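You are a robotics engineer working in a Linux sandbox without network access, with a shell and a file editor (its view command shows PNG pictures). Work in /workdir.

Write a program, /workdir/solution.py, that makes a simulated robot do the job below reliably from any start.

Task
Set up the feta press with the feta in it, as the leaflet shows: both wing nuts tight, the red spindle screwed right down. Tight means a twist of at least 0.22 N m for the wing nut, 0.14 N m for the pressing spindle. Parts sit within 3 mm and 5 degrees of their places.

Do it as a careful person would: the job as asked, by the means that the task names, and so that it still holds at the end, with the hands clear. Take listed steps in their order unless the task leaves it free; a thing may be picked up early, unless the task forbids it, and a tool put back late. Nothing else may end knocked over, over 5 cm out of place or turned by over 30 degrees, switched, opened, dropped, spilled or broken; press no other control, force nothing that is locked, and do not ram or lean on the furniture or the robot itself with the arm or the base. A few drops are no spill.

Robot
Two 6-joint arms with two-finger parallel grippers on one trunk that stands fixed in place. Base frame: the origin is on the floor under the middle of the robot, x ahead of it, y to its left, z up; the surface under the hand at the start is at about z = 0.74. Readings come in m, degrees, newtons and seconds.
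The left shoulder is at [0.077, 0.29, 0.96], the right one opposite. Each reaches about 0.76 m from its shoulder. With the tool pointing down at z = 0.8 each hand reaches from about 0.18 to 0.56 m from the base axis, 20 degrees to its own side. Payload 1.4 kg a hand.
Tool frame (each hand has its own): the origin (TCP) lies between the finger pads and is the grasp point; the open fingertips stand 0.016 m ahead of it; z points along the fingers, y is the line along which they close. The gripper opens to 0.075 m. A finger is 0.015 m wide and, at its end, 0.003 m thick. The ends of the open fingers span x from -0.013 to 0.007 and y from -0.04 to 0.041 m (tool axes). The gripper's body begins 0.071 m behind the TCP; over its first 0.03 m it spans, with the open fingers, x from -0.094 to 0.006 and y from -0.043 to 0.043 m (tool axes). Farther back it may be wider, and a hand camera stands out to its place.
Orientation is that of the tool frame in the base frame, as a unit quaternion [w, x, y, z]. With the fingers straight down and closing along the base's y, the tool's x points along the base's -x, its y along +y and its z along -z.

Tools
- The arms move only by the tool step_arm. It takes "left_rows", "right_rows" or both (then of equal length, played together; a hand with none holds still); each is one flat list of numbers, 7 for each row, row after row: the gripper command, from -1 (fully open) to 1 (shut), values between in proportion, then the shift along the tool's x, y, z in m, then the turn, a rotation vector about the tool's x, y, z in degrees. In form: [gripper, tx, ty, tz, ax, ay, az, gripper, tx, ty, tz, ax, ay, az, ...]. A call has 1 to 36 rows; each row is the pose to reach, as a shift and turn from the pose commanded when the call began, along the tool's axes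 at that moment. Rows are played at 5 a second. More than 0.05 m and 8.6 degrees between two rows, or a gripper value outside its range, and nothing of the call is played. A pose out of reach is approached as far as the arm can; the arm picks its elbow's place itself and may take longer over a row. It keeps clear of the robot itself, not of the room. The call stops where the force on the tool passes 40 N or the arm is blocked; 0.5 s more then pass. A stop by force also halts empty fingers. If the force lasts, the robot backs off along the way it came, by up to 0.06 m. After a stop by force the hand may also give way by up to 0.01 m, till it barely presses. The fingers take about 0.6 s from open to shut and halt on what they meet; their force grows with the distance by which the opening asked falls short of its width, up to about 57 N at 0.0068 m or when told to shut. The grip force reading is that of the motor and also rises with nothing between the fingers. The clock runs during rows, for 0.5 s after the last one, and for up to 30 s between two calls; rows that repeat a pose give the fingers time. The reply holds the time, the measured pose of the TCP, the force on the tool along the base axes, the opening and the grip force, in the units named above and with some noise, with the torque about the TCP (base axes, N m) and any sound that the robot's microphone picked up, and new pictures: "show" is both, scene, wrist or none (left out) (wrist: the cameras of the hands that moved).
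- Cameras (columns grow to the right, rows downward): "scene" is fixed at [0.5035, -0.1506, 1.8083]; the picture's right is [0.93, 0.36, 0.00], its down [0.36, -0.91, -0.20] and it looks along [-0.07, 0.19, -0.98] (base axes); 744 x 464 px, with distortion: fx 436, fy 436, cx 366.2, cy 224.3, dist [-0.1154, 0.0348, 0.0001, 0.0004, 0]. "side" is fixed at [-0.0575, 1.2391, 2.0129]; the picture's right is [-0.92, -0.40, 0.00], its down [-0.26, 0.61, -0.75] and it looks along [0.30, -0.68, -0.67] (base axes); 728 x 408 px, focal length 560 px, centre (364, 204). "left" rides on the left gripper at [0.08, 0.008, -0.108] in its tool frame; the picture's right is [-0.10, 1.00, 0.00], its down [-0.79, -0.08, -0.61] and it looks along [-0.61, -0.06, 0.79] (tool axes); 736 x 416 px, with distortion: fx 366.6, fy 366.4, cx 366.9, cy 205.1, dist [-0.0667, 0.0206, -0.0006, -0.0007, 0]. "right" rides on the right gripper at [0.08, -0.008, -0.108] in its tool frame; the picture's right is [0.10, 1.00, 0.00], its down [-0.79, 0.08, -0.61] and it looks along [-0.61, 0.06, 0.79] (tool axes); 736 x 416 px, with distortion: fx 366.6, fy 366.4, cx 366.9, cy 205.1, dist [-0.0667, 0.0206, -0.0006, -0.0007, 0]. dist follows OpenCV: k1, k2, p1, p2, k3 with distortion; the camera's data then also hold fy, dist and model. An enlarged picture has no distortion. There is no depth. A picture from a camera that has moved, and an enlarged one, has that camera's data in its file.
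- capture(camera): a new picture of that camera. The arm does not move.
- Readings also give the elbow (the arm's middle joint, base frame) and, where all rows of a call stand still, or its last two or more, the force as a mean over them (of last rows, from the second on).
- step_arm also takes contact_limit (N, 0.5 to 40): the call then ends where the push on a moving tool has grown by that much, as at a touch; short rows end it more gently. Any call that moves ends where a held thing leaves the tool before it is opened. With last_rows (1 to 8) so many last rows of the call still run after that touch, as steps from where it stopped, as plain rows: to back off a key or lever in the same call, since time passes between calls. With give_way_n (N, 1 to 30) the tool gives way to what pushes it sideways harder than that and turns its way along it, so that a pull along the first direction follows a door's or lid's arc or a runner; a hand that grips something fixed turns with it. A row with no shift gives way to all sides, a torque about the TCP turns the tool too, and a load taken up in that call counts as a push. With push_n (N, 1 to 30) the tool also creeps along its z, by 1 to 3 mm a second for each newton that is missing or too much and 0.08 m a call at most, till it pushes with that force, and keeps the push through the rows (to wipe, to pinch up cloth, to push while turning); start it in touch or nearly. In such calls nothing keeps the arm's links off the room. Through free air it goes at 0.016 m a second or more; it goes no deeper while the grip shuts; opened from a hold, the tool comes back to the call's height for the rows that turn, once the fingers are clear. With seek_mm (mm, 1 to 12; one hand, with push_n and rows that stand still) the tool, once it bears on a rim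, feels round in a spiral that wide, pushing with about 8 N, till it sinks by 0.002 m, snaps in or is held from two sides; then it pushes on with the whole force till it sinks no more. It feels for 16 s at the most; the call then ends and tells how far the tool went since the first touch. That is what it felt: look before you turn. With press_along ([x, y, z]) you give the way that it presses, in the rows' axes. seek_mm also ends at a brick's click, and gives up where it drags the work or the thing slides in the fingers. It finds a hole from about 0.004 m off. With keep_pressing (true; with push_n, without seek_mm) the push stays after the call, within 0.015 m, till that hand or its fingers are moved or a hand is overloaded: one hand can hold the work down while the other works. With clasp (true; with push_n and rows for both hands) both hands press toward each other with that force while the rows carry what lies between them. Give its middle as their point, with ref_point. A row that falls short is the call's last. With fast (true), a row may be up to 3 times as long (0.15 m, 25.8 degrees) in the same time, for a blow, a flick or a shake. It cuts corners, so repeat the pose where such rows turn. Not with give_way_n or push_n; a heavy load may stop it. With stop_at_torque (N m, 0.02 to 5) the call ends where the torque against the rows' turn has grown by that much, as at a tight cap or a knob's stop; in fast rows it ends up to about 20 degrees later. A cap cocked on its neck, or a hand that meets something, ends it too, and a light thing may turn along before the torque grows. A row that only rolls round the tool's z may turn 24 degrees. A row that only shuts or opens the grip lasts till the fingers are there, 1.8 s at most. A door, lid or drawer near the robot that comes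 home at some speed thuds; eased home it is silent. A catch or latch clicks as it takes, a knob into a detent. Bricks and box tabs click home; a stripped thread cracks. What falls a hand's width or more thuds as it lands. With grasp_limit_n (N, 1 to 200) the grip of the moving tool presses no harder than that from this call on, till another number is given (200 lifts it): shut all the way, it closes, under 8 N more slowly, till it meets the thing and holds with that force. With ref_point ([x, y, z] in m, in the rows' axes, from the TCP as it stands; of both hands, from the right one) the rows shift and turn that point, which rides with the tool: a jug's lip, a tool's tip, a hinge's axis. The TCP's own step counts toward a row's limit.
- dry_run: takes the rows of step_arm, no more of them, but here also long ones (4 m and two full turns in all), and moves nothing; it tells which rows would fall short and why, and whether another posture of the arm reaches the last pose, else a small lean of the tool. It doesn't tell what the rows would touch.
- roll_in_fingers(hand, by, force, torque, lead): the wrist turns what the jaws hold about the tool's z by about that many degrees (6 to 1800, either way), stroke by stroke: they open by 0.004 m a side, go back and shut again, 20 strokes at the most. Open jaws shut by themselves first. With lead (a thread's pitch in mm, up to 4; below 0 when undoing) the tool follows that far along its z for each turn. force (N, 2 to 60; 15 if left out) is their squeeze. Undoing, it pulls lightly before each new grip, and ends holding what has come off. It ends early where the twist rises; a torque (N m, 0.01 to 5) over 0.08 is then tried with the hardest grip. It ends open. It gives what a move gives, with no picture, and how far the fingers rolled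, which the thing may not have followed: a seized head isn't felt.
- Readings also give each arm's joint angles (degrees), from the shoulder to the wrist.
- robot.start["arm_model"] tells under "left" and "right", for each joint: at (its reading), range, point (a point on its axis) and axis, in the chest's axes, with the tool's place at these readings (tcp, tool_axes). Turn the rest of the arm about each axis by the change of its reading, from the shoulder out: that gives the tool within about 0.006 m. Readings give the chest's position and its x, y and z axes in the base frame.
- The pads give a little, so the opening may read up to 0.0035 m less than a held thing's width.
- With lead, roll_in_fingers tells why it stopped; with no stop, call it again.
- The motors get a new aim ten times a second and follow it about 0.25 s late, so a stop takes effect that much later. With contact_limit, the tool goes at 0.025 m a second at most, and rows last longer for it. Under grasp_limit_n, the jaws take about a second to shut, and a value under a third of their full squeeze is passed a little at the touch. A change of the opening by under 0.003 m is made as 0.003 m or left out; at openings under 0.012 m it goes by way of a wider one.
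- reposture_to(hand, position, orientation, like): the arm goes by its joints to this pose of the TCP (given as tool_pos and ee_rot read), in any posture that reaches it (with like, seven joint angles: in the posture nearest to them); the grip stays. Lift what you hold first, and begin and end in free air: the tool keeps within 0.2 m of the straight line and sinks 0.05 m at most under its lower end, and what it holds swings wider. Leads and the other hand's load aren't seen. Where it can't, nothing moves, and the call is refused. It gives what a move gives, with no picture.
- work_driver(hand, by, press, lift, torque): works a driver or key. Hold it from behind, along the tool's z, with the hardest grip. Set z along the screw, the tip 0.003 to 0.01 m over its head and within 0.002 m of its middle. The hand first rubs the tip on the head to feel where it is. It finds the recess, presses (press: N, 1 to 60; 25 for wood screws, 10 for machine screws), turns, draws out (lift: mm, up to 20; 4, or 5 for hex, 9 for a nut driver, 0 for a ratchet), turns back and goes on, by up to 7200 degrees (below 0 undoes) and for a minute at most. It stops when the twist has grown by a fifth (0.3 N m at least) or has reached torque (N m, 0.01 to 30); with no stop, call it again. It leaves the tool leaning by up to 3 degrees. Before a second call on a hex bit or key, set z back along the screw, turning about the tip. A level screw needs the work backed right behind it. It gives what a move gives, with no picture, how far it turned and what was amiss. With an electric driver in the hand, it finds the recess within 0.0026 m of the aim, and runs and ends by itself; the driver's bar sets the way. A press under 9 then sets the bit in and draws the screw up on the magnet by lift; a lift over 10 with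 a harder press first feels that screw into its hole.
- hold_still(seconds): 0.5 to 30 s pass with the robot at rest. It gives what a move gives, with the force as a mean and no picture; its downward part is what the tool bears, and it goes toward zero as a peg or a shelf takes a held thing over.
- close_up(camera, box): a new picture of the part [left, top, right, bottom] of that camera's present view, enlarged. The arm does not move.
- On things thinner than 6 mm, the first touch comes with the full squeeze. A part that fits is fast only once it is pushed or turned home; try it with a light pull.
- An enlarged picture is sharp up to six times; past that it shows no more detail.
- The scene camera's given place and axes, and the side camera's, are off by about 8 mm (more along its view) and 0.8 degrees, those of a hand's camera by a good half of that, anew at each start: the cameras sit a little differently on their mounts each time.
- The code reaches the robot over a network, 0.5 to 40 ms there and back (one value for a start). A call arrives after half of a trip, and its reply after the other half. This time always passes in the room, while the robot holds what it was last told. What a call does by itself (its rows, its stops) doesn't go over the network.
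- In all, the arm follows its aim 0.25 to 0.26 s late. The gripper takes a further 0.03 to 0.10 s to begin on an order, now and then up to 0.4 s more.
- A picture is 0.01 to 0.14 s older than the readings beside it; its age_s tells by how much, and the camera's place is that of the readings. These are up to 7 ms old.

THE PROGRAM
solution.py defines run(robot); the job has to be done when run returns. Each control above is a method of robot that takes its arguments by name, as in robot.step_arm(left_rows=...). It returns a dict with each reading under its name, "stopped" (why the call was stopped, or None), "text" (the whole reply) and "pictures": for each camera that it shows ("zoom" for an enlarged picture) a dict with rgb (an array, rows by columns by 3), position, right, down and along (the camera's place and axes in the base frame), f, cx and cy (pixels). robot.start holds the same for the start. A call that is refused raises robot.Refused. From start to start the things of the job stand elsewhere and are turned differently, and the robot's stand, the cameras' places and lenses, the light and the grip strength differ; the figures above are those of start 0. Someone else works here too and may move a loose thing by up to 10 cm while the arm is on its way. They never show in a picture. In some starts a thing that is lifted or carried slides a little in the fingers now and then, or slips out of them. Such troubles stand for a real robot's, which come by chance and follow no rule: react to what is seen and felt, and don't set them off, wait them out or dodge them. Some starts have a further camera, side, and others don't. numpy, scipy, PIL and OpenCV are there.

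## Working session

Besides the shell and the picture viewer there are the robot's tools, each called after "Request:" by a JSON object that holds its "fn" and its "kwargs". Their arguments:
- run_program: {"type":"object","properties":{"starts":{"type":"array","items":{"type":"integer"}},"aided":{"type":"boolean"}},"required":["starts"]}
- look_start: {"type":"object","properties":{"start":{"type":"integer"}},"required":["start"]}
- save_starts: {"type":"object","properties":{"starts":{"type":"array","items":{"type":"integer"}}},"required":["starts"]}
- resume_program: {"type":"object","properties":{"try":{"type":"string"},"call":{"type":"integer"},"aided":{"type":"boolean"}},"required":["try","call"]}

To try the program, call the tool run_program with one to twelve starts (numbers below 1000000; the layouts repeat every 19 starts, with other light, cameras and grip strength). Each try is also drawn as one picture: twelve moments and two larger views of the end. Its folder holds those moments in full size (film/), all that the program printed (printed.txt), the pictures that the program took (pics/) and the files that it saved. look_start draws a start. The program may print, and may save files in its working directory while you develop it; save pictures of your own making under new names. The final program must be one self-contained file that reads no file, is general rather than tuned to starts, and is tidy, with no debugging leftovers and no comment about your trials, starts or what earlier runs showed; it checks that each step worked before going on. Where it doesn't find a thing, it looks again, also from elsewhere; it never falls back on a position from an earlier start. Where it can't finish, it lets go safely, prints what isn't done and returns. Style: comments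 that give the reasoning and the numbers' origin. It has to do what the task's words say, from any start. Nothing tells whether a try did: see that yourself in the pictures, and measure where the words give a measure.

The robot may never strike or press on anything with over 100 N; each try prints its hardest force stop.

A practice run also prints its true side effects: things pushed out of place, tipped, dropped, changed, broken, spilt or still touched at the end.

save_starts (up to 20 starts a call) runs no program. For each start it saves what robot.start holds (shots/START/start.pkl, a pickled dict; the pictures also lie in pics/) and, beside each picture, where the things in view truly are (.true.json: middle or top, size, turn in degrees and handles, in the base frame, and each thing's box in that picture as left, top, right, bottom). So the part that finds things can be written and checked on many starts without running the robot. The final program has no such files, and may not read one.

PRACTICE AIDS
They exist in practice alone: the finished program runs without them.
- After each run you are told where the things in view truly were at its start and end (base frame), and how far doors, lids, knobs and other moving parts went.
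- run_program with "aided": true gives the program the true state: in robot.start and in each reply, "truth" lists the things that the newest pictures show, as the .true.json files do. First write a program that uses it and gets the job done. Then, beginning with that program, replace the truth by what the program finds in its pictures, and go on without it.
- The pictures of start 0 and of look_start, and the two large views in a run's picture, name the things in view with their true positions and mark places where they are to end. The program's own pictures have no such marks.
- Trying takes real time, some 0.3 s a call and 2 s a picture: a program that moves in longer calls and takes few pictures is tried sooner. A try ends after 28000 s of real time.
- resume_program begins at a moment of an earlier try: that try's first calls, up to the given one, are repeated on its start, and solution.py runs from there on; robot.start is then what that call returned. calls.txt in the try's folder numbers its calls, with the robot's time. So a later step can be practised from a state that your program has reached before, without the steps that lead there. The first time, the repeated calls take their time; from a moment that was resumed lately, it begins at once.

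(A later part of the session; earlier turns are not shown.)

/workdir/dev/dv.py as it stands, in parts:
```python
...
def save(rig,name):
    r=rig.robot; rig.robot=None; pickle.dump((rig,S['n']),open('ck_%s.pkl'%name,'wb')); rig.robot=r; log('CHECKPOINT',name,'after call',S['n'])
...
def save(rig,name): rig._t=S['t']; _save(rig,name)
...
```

```bash
cd /workdir; sed -n '226,292p' solution.py; sed -n '836,990p' solution.py
```

```text
TABLE = 0.74
BOARD = 12 * MM
CRADLED = 7 * MM  # the bar lies 10 mm above the board on its cradles, unless it has left them
ROD_X, ROD_TOP, HUB = 88 * MM, 134 * MM, 8.5 * MM


def base_shape():
    places = [(sx * x, sy * y) for x, y in [(75, 30), (45, 52.5)] for sx in (1, -1) for sy in (1, -1)]
    pins = [np.vstack([cylinder(3.8, 25, 27.2, at, n=16), ring(1.4, 30.7, at, 16)]) for at in places]
    rods = both_ways(cylinder(3.95, 25, 126, (88, 0))) + both_ways(cylinder(3.95, 126, 134, (88, 0)))
    return Shape([(soft_block(110, 62.5, 0, 25, 4), "wood")] + [(p, None) for p in rods + pins],
                 [ring(3.95, 25, at) for at in places + [(88, 0), (-88, 0)]], step=3.5)


def tray_shape():
    outer, inner = rect(69.7, 47.2, 0, 4.5), rect(67.6, 45.1, 0, 2.4)
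    spans = [list(range(k, k + 5)) for k in range(0, 20, 5)] + [[k - 1, k] for k in range(0, 20, 5)]  # corners, then sides
    walls = [np.vstack([outer[span], inner[span]]) for span in spans]
    pieces = [np.vstack([outer, outer + 3 * Z])] + [np.vstack([w, w + 17.6 * Z]) for w in walls]
    return Shape([(p, "steel") for p in pieces], [rect(67, 44.5, 5.8, 2)])  # the floor's fillet gleams


def drain_shape():
    rail = [[x, y, z] for x in (-35, 35) for y, z in [(34, 6), (34, 8.3), (37, 12.7), (39.8, 12.7), (39.8, 6)]]
    tab = [[x, y, z] for y in (-14, 14) for x, z in [(56.6, 6), (56.6, 19.5), (59.6, 27.5), (64.5, 27.5), (64.5, 6)]]
    pieces = [block((-65, 65), (-42.7, 42.7), (0, 6))] + both_ways(np.array(rail)) + both_ways(np.array(tab))
    return Shape([(p, "blue") for p in pieces], [rect(1.4, 24, 6, at=(x, 0)) for x in range(-45, 50, 10)])


def mould_shape():
    walls = both_ways(block((-55.5, 55.5), (29.5, 33), (0, 55))) + both_ways(block((52, 55.5), (-33, 33), (0, 55)))
    return Shape([(p, "yellow") for p in walls])


def nut_shape():
    wing = [[x, y, z] for y in (-1.8, 1.8) for x, z in [(7, 3), (11.7, 3), (20.8, 12.2), (20.8, 20.8), (15, 22.6), (7, 12.8)]]
    return Shape([(p, "brass") for p in [cylinder(8.5, 0, 13, n=32)] + both_ways(np.array(wing))], [ring(5.1, 13)], step=1.2)


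def spindle_shape():
    knob = [cylinder(10, 40.6, 49.4), cylinder(18.3, 49.4, 63)] + [cylinder(6, 49.4, 63, p[:2], n=16) for p in ring(17.5, 0, n=6)]
    return Shape([(cylinder(5.4, 0, 40.6), None)] + [(p, "red") for p in knob], step=1.5)


SHAPES = {
    "base": base_shape(), "tray": tray_shape(), "drain": drain_shape(), "mould": mould_shape(),
    "feta": Shape([(soft_block(50.1, 27.5, 0, 40.3, 4.6), "cream")]),
    "plate": Shape([(block((-50.8, 50.8), (-28.3, 28.3), (0, 7.7)), "wood"), (cylinder(12.9, 7.7, 29.5), "wood")],
                   [ring(9.1, 29.5)], 2),
    "tube": Shape([(cylinder(8.9, 0, 86, n=32), "black")], [ring(4.8, 86)], 2),
    "bar": Shape([(block((-105, 105), (-16, 16), (0, 13.8)), "brown")],
                 [ring(4.7, 13.8, (88, 0)), ring(4.7, 13.8, (-88, 0)), ring(12.1, 13.8), ring(6.5, 13.8)], 2),
    "nut": nut_shape(), "spindle": spindle_shape(),
    "holder": Shape([(cylinder(14, 0, 22, n=32), "white")], [ring(6.6, 22)], 2),
    "green board": Shape([(block((-124.8, 124.8), (-164.8, 164.8), (0, 12)), "green")], step=7),
    "white board": Shape([(block((-124.8, 124.8), (-164.8, 164.8), (0, 12)), "white")], step=7),
    "leaflet": Shape([(np.array([[x, y, z] for y in (-210, 210) for x, z in [(-96, 0), (38, 265), (96, 0)]]), "print")], step=9),
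    "cradle": Shape([(p, "white") for p in both_ways(block((43, 55), (-23, 23), (-10, 9)))], step=5),
    "peg": Shape([(cylinder(4.5, 0, 14, n=8), "white")]),
}
ON_TABLE = ("green board", "white board", "leaflet", "base")
FLAT = ("green board", "white board", "cradle", "peg")  # these hide nothing

# A finger in the tool's axes, from its tip back: z, x of its two edges, y of its outer and inner face.
FINGER_SECTIONS = [(16, 5.3, -5.5, 2.6, 0), (10.7, 7.3, -10.4, 2.3, 0), (2, 7.2, -18.2, 3.7, 0), (-13.7, 7.5, -31.6, 6.35, 0.8),
                   (-26.6, 7.7, -43, 11.4, 1.5), (-45.1, 7.8, -61, 19.2, 2.9), (-56, 7.8, -100, 25, 2)]
OPEN = 0.075
            own = arm is camera.parent
            found += [(RAIL if own and s is PALM else s, T, (0.7 if own else 4) * MM) for s, T in gripper(arm.T, arm.width)]
        return found

    def ground(self, points):
        """The height of the table or board under each point."""
        height = np.full(points.shape[:-1], TABLE)
        for board in self.all("green board", "white board"):
            height[(np.abs(apply(inv(board.T), points)[..., :2]) < board.shape.points.max(0)[:2]).all(-1)] = TABLE + BOARD
        return height

    def settle(self, kind, T):
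        """The pose, let down and tipped as it would come to rest, and by how much that is in doubt: much
        where a board's edge or the bar's cradles decide it."""
        shape = SHAPES[kind]
        if kind in ON_TABLE:
            return shifted(T, (TABLE - T[2, 3]) * Z), spread(0, 0)
        if kind == "bar":
            return shifted(T, (self.ground(T[None, :3, 3])[0] + CRADLED - T[2, 3]) * Z), spread((0, 0, 5), (1.5, 1.5, 0))
        middle, arms = apply(T, shape.middle), (shape.cloud - shape.middle) @ T[:3, :3].T
        arms = arms[arms[:, 2] < arms[:, 2].min() + 4 * MM]
        ground = self.ground(middle + arms)
        tips = np.array(list(itertools.product(np.arange(-20, 21, 2), repeat=2)) if np.ptp(ground) else [(0, 0)]) * DEG
        rises = arms[:, 2] * np.cos(np.linalg.norm(tips, axis=1))[:, None] + np.sin(tips) @ (arms[:, [1, 0]] * [1, -1]).T
        heights = (ground - rises).max(1)
        best = np.argmin(heights + 1e-3 * np.linalg.norm(tips, axis=1))
        R = Rotation.from_rotvec(np.r_[tips[best], 0]).as_matrix() @ T[:3, :3]
        doubtful = tips[best].any() or np.ptp(self.ground(middle + ring(8 * MM, 0, n=4)))
        return pose(np.r_[middle[:2], heights[best]] - R @ shape.middle, R), spread((0, 0, 1.5), (3, 3, 0)) * bool(doubtful)


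# --------------------------------------------------------------------------------------
# Finding things anywhere on the table
# --------------------------------------------------------------------------------------
UPRIGHT, ON_SIDE, UPSIDE_DOWN = np.eye(3), rot(X, 90), rot(X, 180)
# How a thing may rest, likeliest first, each with the turn about the vertical after which it looks the same (0: any).
RESTS = {kind: [(UPRIGHT, 180)] for kind in SHAPES} | {
    "nut": [(ON_SIDE, 360), (UPRIGHT, 180)], "spindle": [(ON_SIDE, 360), (UPRIGHT, 60), (UPSIDE_DOWN, 60)],
    "tube": [(UPRIGHT, 0), (ON_SIDE.T, 180)], "holder": [(UPRIGHT, 0)]}
# The least share of its edges, and of its surface in its colour, for a fit to count as the thing.
CONVINCING = {"tray": (0.55, 0.0), "feta": (0.66, 0.6), "nut": (0.55, 0.45), "spindle": (0.42, 0.65),
              "holder": (0.58, 0.55), "white board": (0.3, 0.7), "leaflet": (0.5, 0.7)}
WORKPLACE = 0.15, 0.76, -0.5, 0.72  # x and y of all that the arms can reach on the table
HANDY = np.array([0.4, 0, TABLE])  # the middle of what both arms reach; a search with nothing to go by begins there


def levelled(T, kind):
    """T, set straight into the nearest way of resting."""
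    rest = max((rest for rest, _ in RESTS[kind]), key=lambda rest: rest[2] @ T[2, :3])
    R = Rotation.align_vectors([Z], [T[:3, :3] @ rest[2]])[0].as_matrix() @ T[:3, :3]
    return pose(apply(T, SHAPES[kind].middle) - R @ SHAPES[kind].middle, R)


def convincing(kind, fit, extra=0.0, colour=2.0):
    """Shadows and reflections take a thing's colour away; clearer edges make up for that, at the rate colour."""
    support, tint = CONVINCING.get(kind, (0.5, 0.55))
    return fit.support - colour * max(tint - fit.tint, 0) >= support + extra


def fluke(fit):
    """How much clearer a fit has to be if much of the thing would be hidden: the few edges left may fit by
    chance. Half of the feta is no more than any pale corner."""
    return 2 * max((0.9 if fit.sight.shape is SHAPES["feta"] else 0.7) - fit.sight.share, 0) ** 2


def mosaic(shots):
    """Enlarged pictures of one camera, joined into one."""
    tiles = [Picture(shot) for shot in shots]
    f = tiles[0].f[0]
    corners = np.array([(np.array([0 * t.size, t.size]) - t.centre) * f / t.f for t in tiles])
    low = np.floor(corners.min((0, 1)))
    width, height = np.ceil(corners.max((0, 1)) - low).astype(int)
    total, weight = np.zeros((height, width, 3), "f4"), np.zeros((height, width), "f4")
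    for t in tiles:
        M = np.c_[np.diag(f / t.f), -t.centre * f / t.f - low]
        fade = np.outer(*[np.minimum(np.arange(n), np.arange(n)[::-1]).clip(0, 40) for n in t.size[::-1]]).astype("f4")
        total += cv2.warpAffine(t.rgb * fade[..., None], M, (width, height))
        weight += cv2.warpAffine(fade, M, (width, height))
    total[weight == 0], weight[weight == 0] = 150, 1  # grey where no tile reaches
    total /= weight[..., None]
    return Picture(dict(shots[0], rgb=total.astype("u1"), cx=0.5 - low[0], cy=0.5 - low[1]))


def find_edge(picture, C, before):
    """x of the table's front edge: the nearest line along y, short of x = before, that is darker on its near side."""
    xs, ys = np.arange(0.1, before, MM), np.arange(-0.35, 0.6, 4 * MM)
    points = np.stack(np.broadcast_arrays(xs[:, None], ys, TABLE), -1)
    grey = cv2.remap(picture.fine, picture.project(apply(inv(C), points)).astype("f4"), None, cv2.INTER_LINEAR).mean(2)
    rise = cv2.dilate(grey[4:] - grey[:-4], np.ones((7, 1)))  # the camera's error may slant the line
    clear = np.clip(rise / 15, 0, 1).mean(1)
    found = np.flatnonzero(clear > max(0.75, clear.max() - 0.1))
    return xs[found[-1]] - 3 * MM if len(found) else None


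def scan(world, picture, camera, kind, area, rests=None, tops=None, doubt=0):
    """Fits of the kind, best first, with their middle in the area (x from, x to, y from, y to). They rest on
    the table or a board; or else, within the doubt, at the heights that the function tops gives for places."""
    shape, C = SHAPES[kind], camera.T
    middle = np.array([np.mean(area[:2]), np.mean(area[2:]), TABLE])
    far = np.linalg.norm(C[:3, 3] - middle)
    stride = 2 ** int(np.clip(np.round(np.log2(min(shape.radius / 9, 7 * MM) * picture.f[0] / far)), 1, 4))
    step = stride * far / picture.f[0]
    places = np.stack(np.broadcast_arrays(np.arange(*area[:2], step)[:, None], np.arange(*area[2:], step), TABLE), -1).reshape(-1, 3)
    if kind not in ON_TABLE:
        places[:, 2] = tops(places) if tops else world.ground(places) + CRADLED * (kind == "bar")
    places = places[picture.shows(apply(inv(C), places))]
    if shape.colour not in PALE:  # only near its colour, of which no more than a thin rim may show
        u = np.round(picture.project(apply(inv(C), places + min(shape.middle[2], 0.02) * Z)) / 2).astype(int)
        near = np.ones((int(min(shape.radius, 0.04) / step) * stride + 1,) * 2)
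        tint = cv2.dilate(cv2.erode(picture.tint(shape.colour, 2), np.ones((2, 2))), near)
        places = places[tint[np.clip(u[:, 1], 0, len(tint) - 1), np.clip(u[:, 0], 0, tint.shape[1] - 1)] > 0.5]
    for other in [] if tops else world.things:
        if other.kind not in FLAT + ("holder",) and kind not in FLAT + ("holder",):
            at, corners = apply(inv(other.T), places), other.shape.points
            free = (np.abs(at - other.shape.middle) > np.ptp(corners, axis=0) / 2 + np.abs(other.T[2, :3]) * 0.03).any(1)
            if other.kind == "leaflet":  # its print would fit anything
                free &= ~other.shape.hides(apply(inv(other.T), C[:3, 3]), at + 0.02 * Z, 0)
            places = places[free]
    tiles = np.floor(places[:, :2] / (0.25 * far))
    trials = []
    for rest, period in rests or RESTS[kind]:
        laid = shape.points @ rest.T
        foot = np.r_[(laid.max(0) + laid.min(0))[:2] / 2, laid[:, 2].min()]
        turn = 2 * step / np.linalg.norm((laid - foot)[:, :2], axis=1).max() / DEG
        yaws = np.arange(-30, 30, turn) if kind == "leaflet" else np.linspace(0, period, int(period / turn) + 1, endpoint=False)
        for tile, yaw in itertools.product(np.unique(tiles, axis=0), yaws):
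            here = places[(tiles == tile).all(1)]
            T = pose(here.mean(0), rot(Z, yaw)) @ pose(-foot, rest)
            sight = Sight(picture, C, shape, T)
            if len(sight.edge) >= 20:
                nudges = np.c_[here - here.mean(0), 0 * here]
                nudges = nudges[np.argsort(-sight.rate(nudges, stride, 30))[:40]]
                trials += [(score, nudge(T, d)) for score, d in zip(sight.rate(nudges, stride), nudges)]
    trials.sort(key=lambda trial: -trial[0])
    chosen, fits = [], []
    for score, T in trials[:3000]:
        if len(chosen) == 10 or score < 0.6 * trials[0][0]:
            break
        if all(np.linalg.norm(apply(T - A, shape.middle)) > 3 * step or np.trace(A[:3, :3].T @ T[:3, :3]) < 2.6 for A in chosen):
            chosen.append(T)
    blockers = world.blockers(None, camera)
    for T in chosen:
        T, doubt = (T, doubt) if tops else world.settle(kind, T)
        cov = spread((step / MM, step / MM, 1), (1, 1, step / shape.radius / DEG)) + 2 * doubt
        fits.append(Fit(picture, C, shape, T, cov, blockers))
    return sorted(fits, key=lambda fit: fluke(fit) - fit.score)


# --------------------------------------------------------------------------------------
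# Room for the gripper: a map of heights, widened by three margins
# --------------------------------------------------------------------------------------
MARGINS = np.array([1.5, 4.5, 9]) * MM  # for fingertips, fingers and everything farther back


def probes_of(shape, spacing):
```

```bash
cd /workdir; python3 - <<'E'
from PIL import Image
import glob
d='runs/046_start179/pics/'
names=['296_left.png','297_zoom.png','309_left.png','310_zoom.png','314_left.png','315_zoom.png','320_left.png','321_zoom.png','326_left.png','327_zoom.png','329_left.png','333_left.png']
W=Image.new('RGB',(4*460,3*280),'white')
from PIL import ImageDraw
for i,n in enumerate(names):
    im=Image.open(d+n).convert('RGB'); im.thumbnail((460,280)); ImageDraw.Draw(im).text((3,3),n,fill='red'); W.paste(im,((i%4)*460,(i//4)*280))
W.save('/tmp/bar179.png')
E
ls runs/046_start179/pics | grep png | sort -n | sed -n '60,140p' | tr '\n' ' '; ls runs/046_start179/ov | head; sed -n '290,345p' runs/046_start179/calls.txt | cut -c1-80
```

```text
193_left.png 194_zoom.png 200_left.png 201_zoom.png 208_left.png 209_zoom.png 212_left.png 213_zoom.png 217_left.png 218_zoom.png 222_left.png 223_zoom.png 225_left.png 228_left.png 231_left.png 239_left.png 251_left.png 253_left.png 256_left.png 257_zoom.png 261_left.png 262_zoom.png 268_left.png 269_zoom.png 271_left.png 272_zoom.png 275_left.png 276_zoom.png 281_left.png 282_zoom.png 286_left.png 287_zoom.png 290_left.png 291_zoom.png 296_left.png 297_zoom.png 309_left.png 310_zoom.png 314_left.png 315_zoom.png 320_left.png 321_zoom.png 326_left.png 327_zoom.png 329_left.png 333_left.png 344_left.png 352_left.png 355_left.png 359_left.png 366_left.png 368_left.png 370_left.png 374_left.png 379_left.png 383_right.png 384_zoom.png 388_right.png 389_zoom.png 393_right.png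 394_zoom.png 402_right.png 403_zoom.png 405_right.png 406_zoom.png 412_right.png 413_zoom.png 416_left.png 417_zoom.png 421_left.png 422_zoom.png 431_left.png 432_zoom.png 440_scene.png 441_zoom.png 442_zoom.png 443_zoom.png 444_zoom.png 445_zoom.png 446_zoom.png 447_zoom.png 0025_tray.jpg
0028_tray.jpg
0035_tray.jpg
0037_base.jpg
0037_tray.jpg
0039_base.jpg
0039_tray.jpg
0044_base.jpg
0044_tray.jpg
0049_base.jpg
290 353.4 s close_up
291 359.0 s step_arm
292 359.9 s step_arm
293 360.9 s step_arm
294 360.9 s capture
295 361.4 s close_up
296 368.4 s step_arm
297 368.4 s capture
298 369.6 s step_arm
299 370.8 s step_arm
300 371.7 s step_arm
301 371.7 s capture
302 372.9 s step_arm
303 373.8 s step_arm
304 374.7 s step_arm
305 375.6 s step_arm
306 377.2 s step_arm
307 378.1 s step_arm
308 379.1 s step_arm
309 380.5 s step_arm
310 381.4 s step_arm
311 381.4 s capture
312 386.7 s step_arm
313 387.6 s step_arm
314 388.5 s step_arm
315 391.0 s hold_still
316 392.2 s step_arm
317 393.1 s step_arm
318 395.7 s step_arm
319 395.7 s capture
320 400.1 s step_arm
321 400.2 s capture
322 401.6 s step_arm
323 402.8 s step_arm
324 403.7 s step_arm
325 403.7 s capture
326 405.1 s step_arm
327 406.6 s step_arm
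328 407.6 s step_arm
329 408.5 s step_arm
330 409.4 s step_arm
331 410.4 s step_arm
332 410.4 s capture
333 413.3 s step_arm
334 413.4 s capture
335 415.3 s step_arm
336 415.4 s capture
337 416.7 s step_arm
338 417.6 s step_arm
339 418.6 s step_arm
340 418.6 s capture
341 420.9 s step_arm
342 421.8 s step_arm
343 422.8 s step_arm
344 422.8 s capture
345 432.4 s step_arm
```

View /tmp/bar179.png

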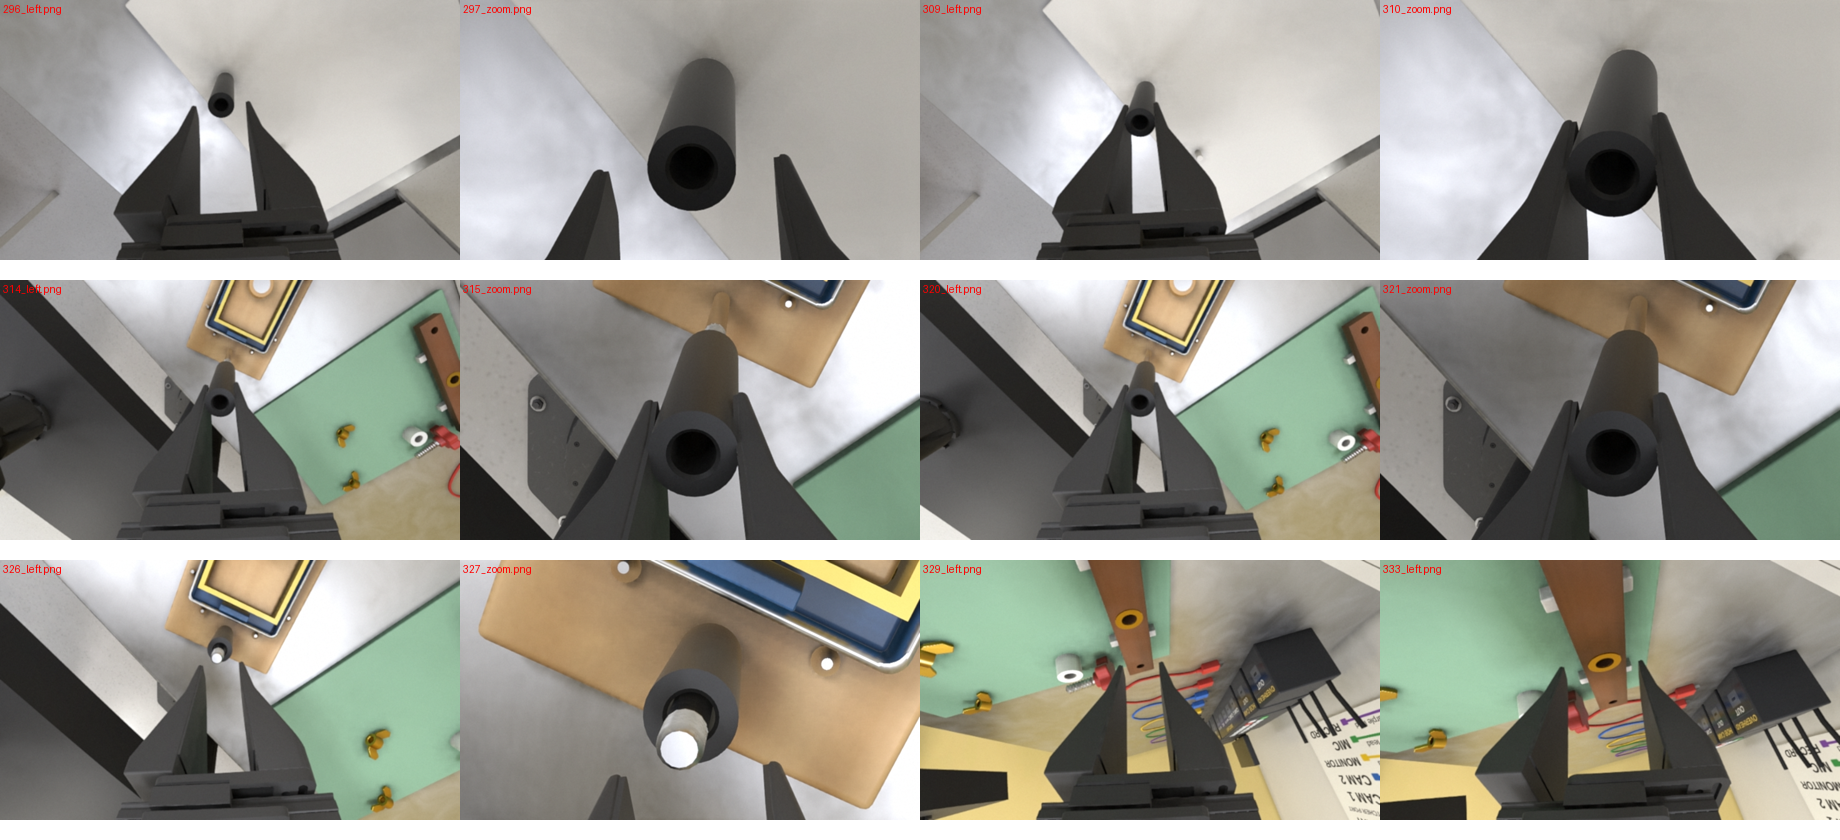

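```bash
cd /workdir; python3 - <<'E'
from PIL import Image, ImageDraw
d='runs/046_start179/pics/'
names=['333_left.png','344_left.png','352_left.png','355_left.png','359_left.png','366_left.png','368_left.png','374_left.png','379_left.png']
W=Image.new('RGB',(3*620,3*350),'white')
for i,n in enumerate(names):
    im=Image.open(d+n).convert('RGB'); im.thumbnail((620,350)); ImageDraw.Draw(im).text((3,3),n,fill='red'); W.paste(im,((i%3)*620,(i//3)*350))
W.save('/tmp/bar179b.png')
E
```

```text
(no output)
```

View /tmp/bar179b.png

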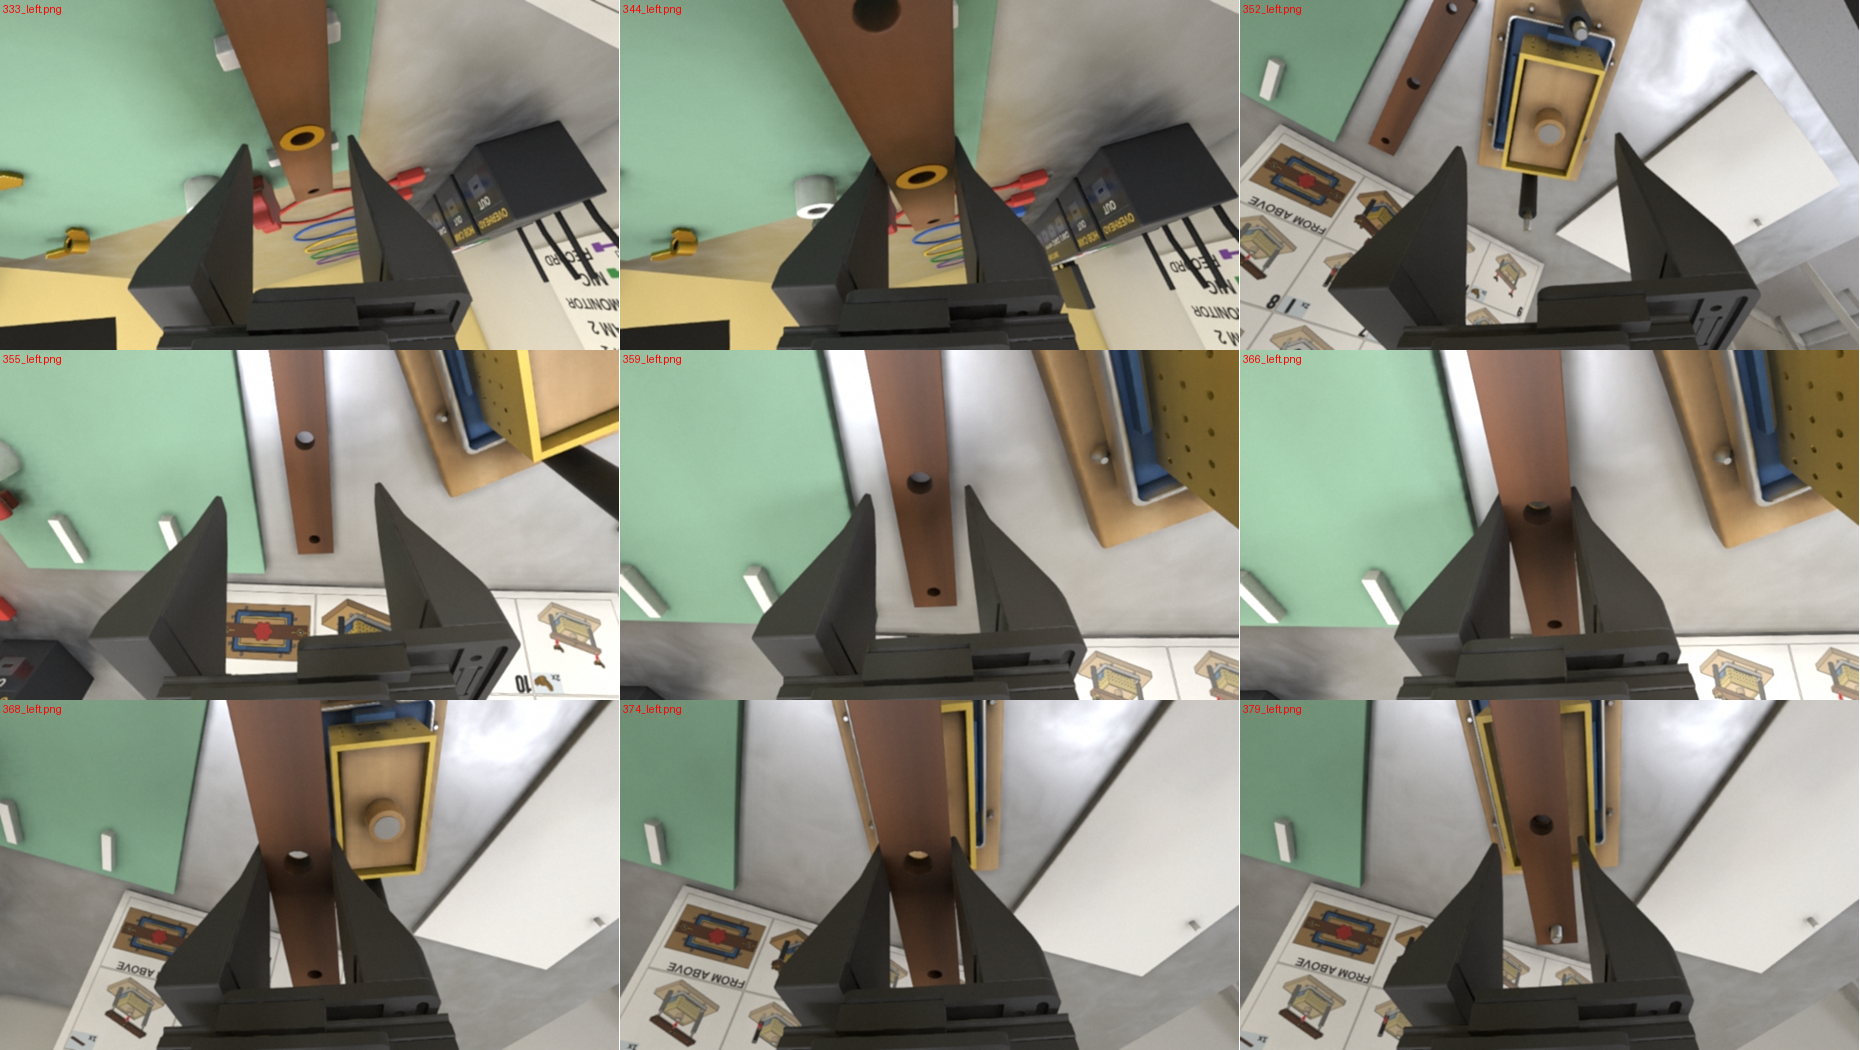

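```bash
cd /workdir; cmp solution.py dev/solution_045.py && echo "same as dev/solution_045.py"; cmp solution.py runs/045_start163/solution.py && echo "same as the file run in batch 045"; mkdir -p /tmp/alone && cp solution.py /tmp/alone/ && cd /tmp/alone && python3 -B -c "import solution; print('imports alone:', callable(solution.run))"
```

```text
same as dev/solution_045.py
same as the file run in batch 045
imports alone: True
```

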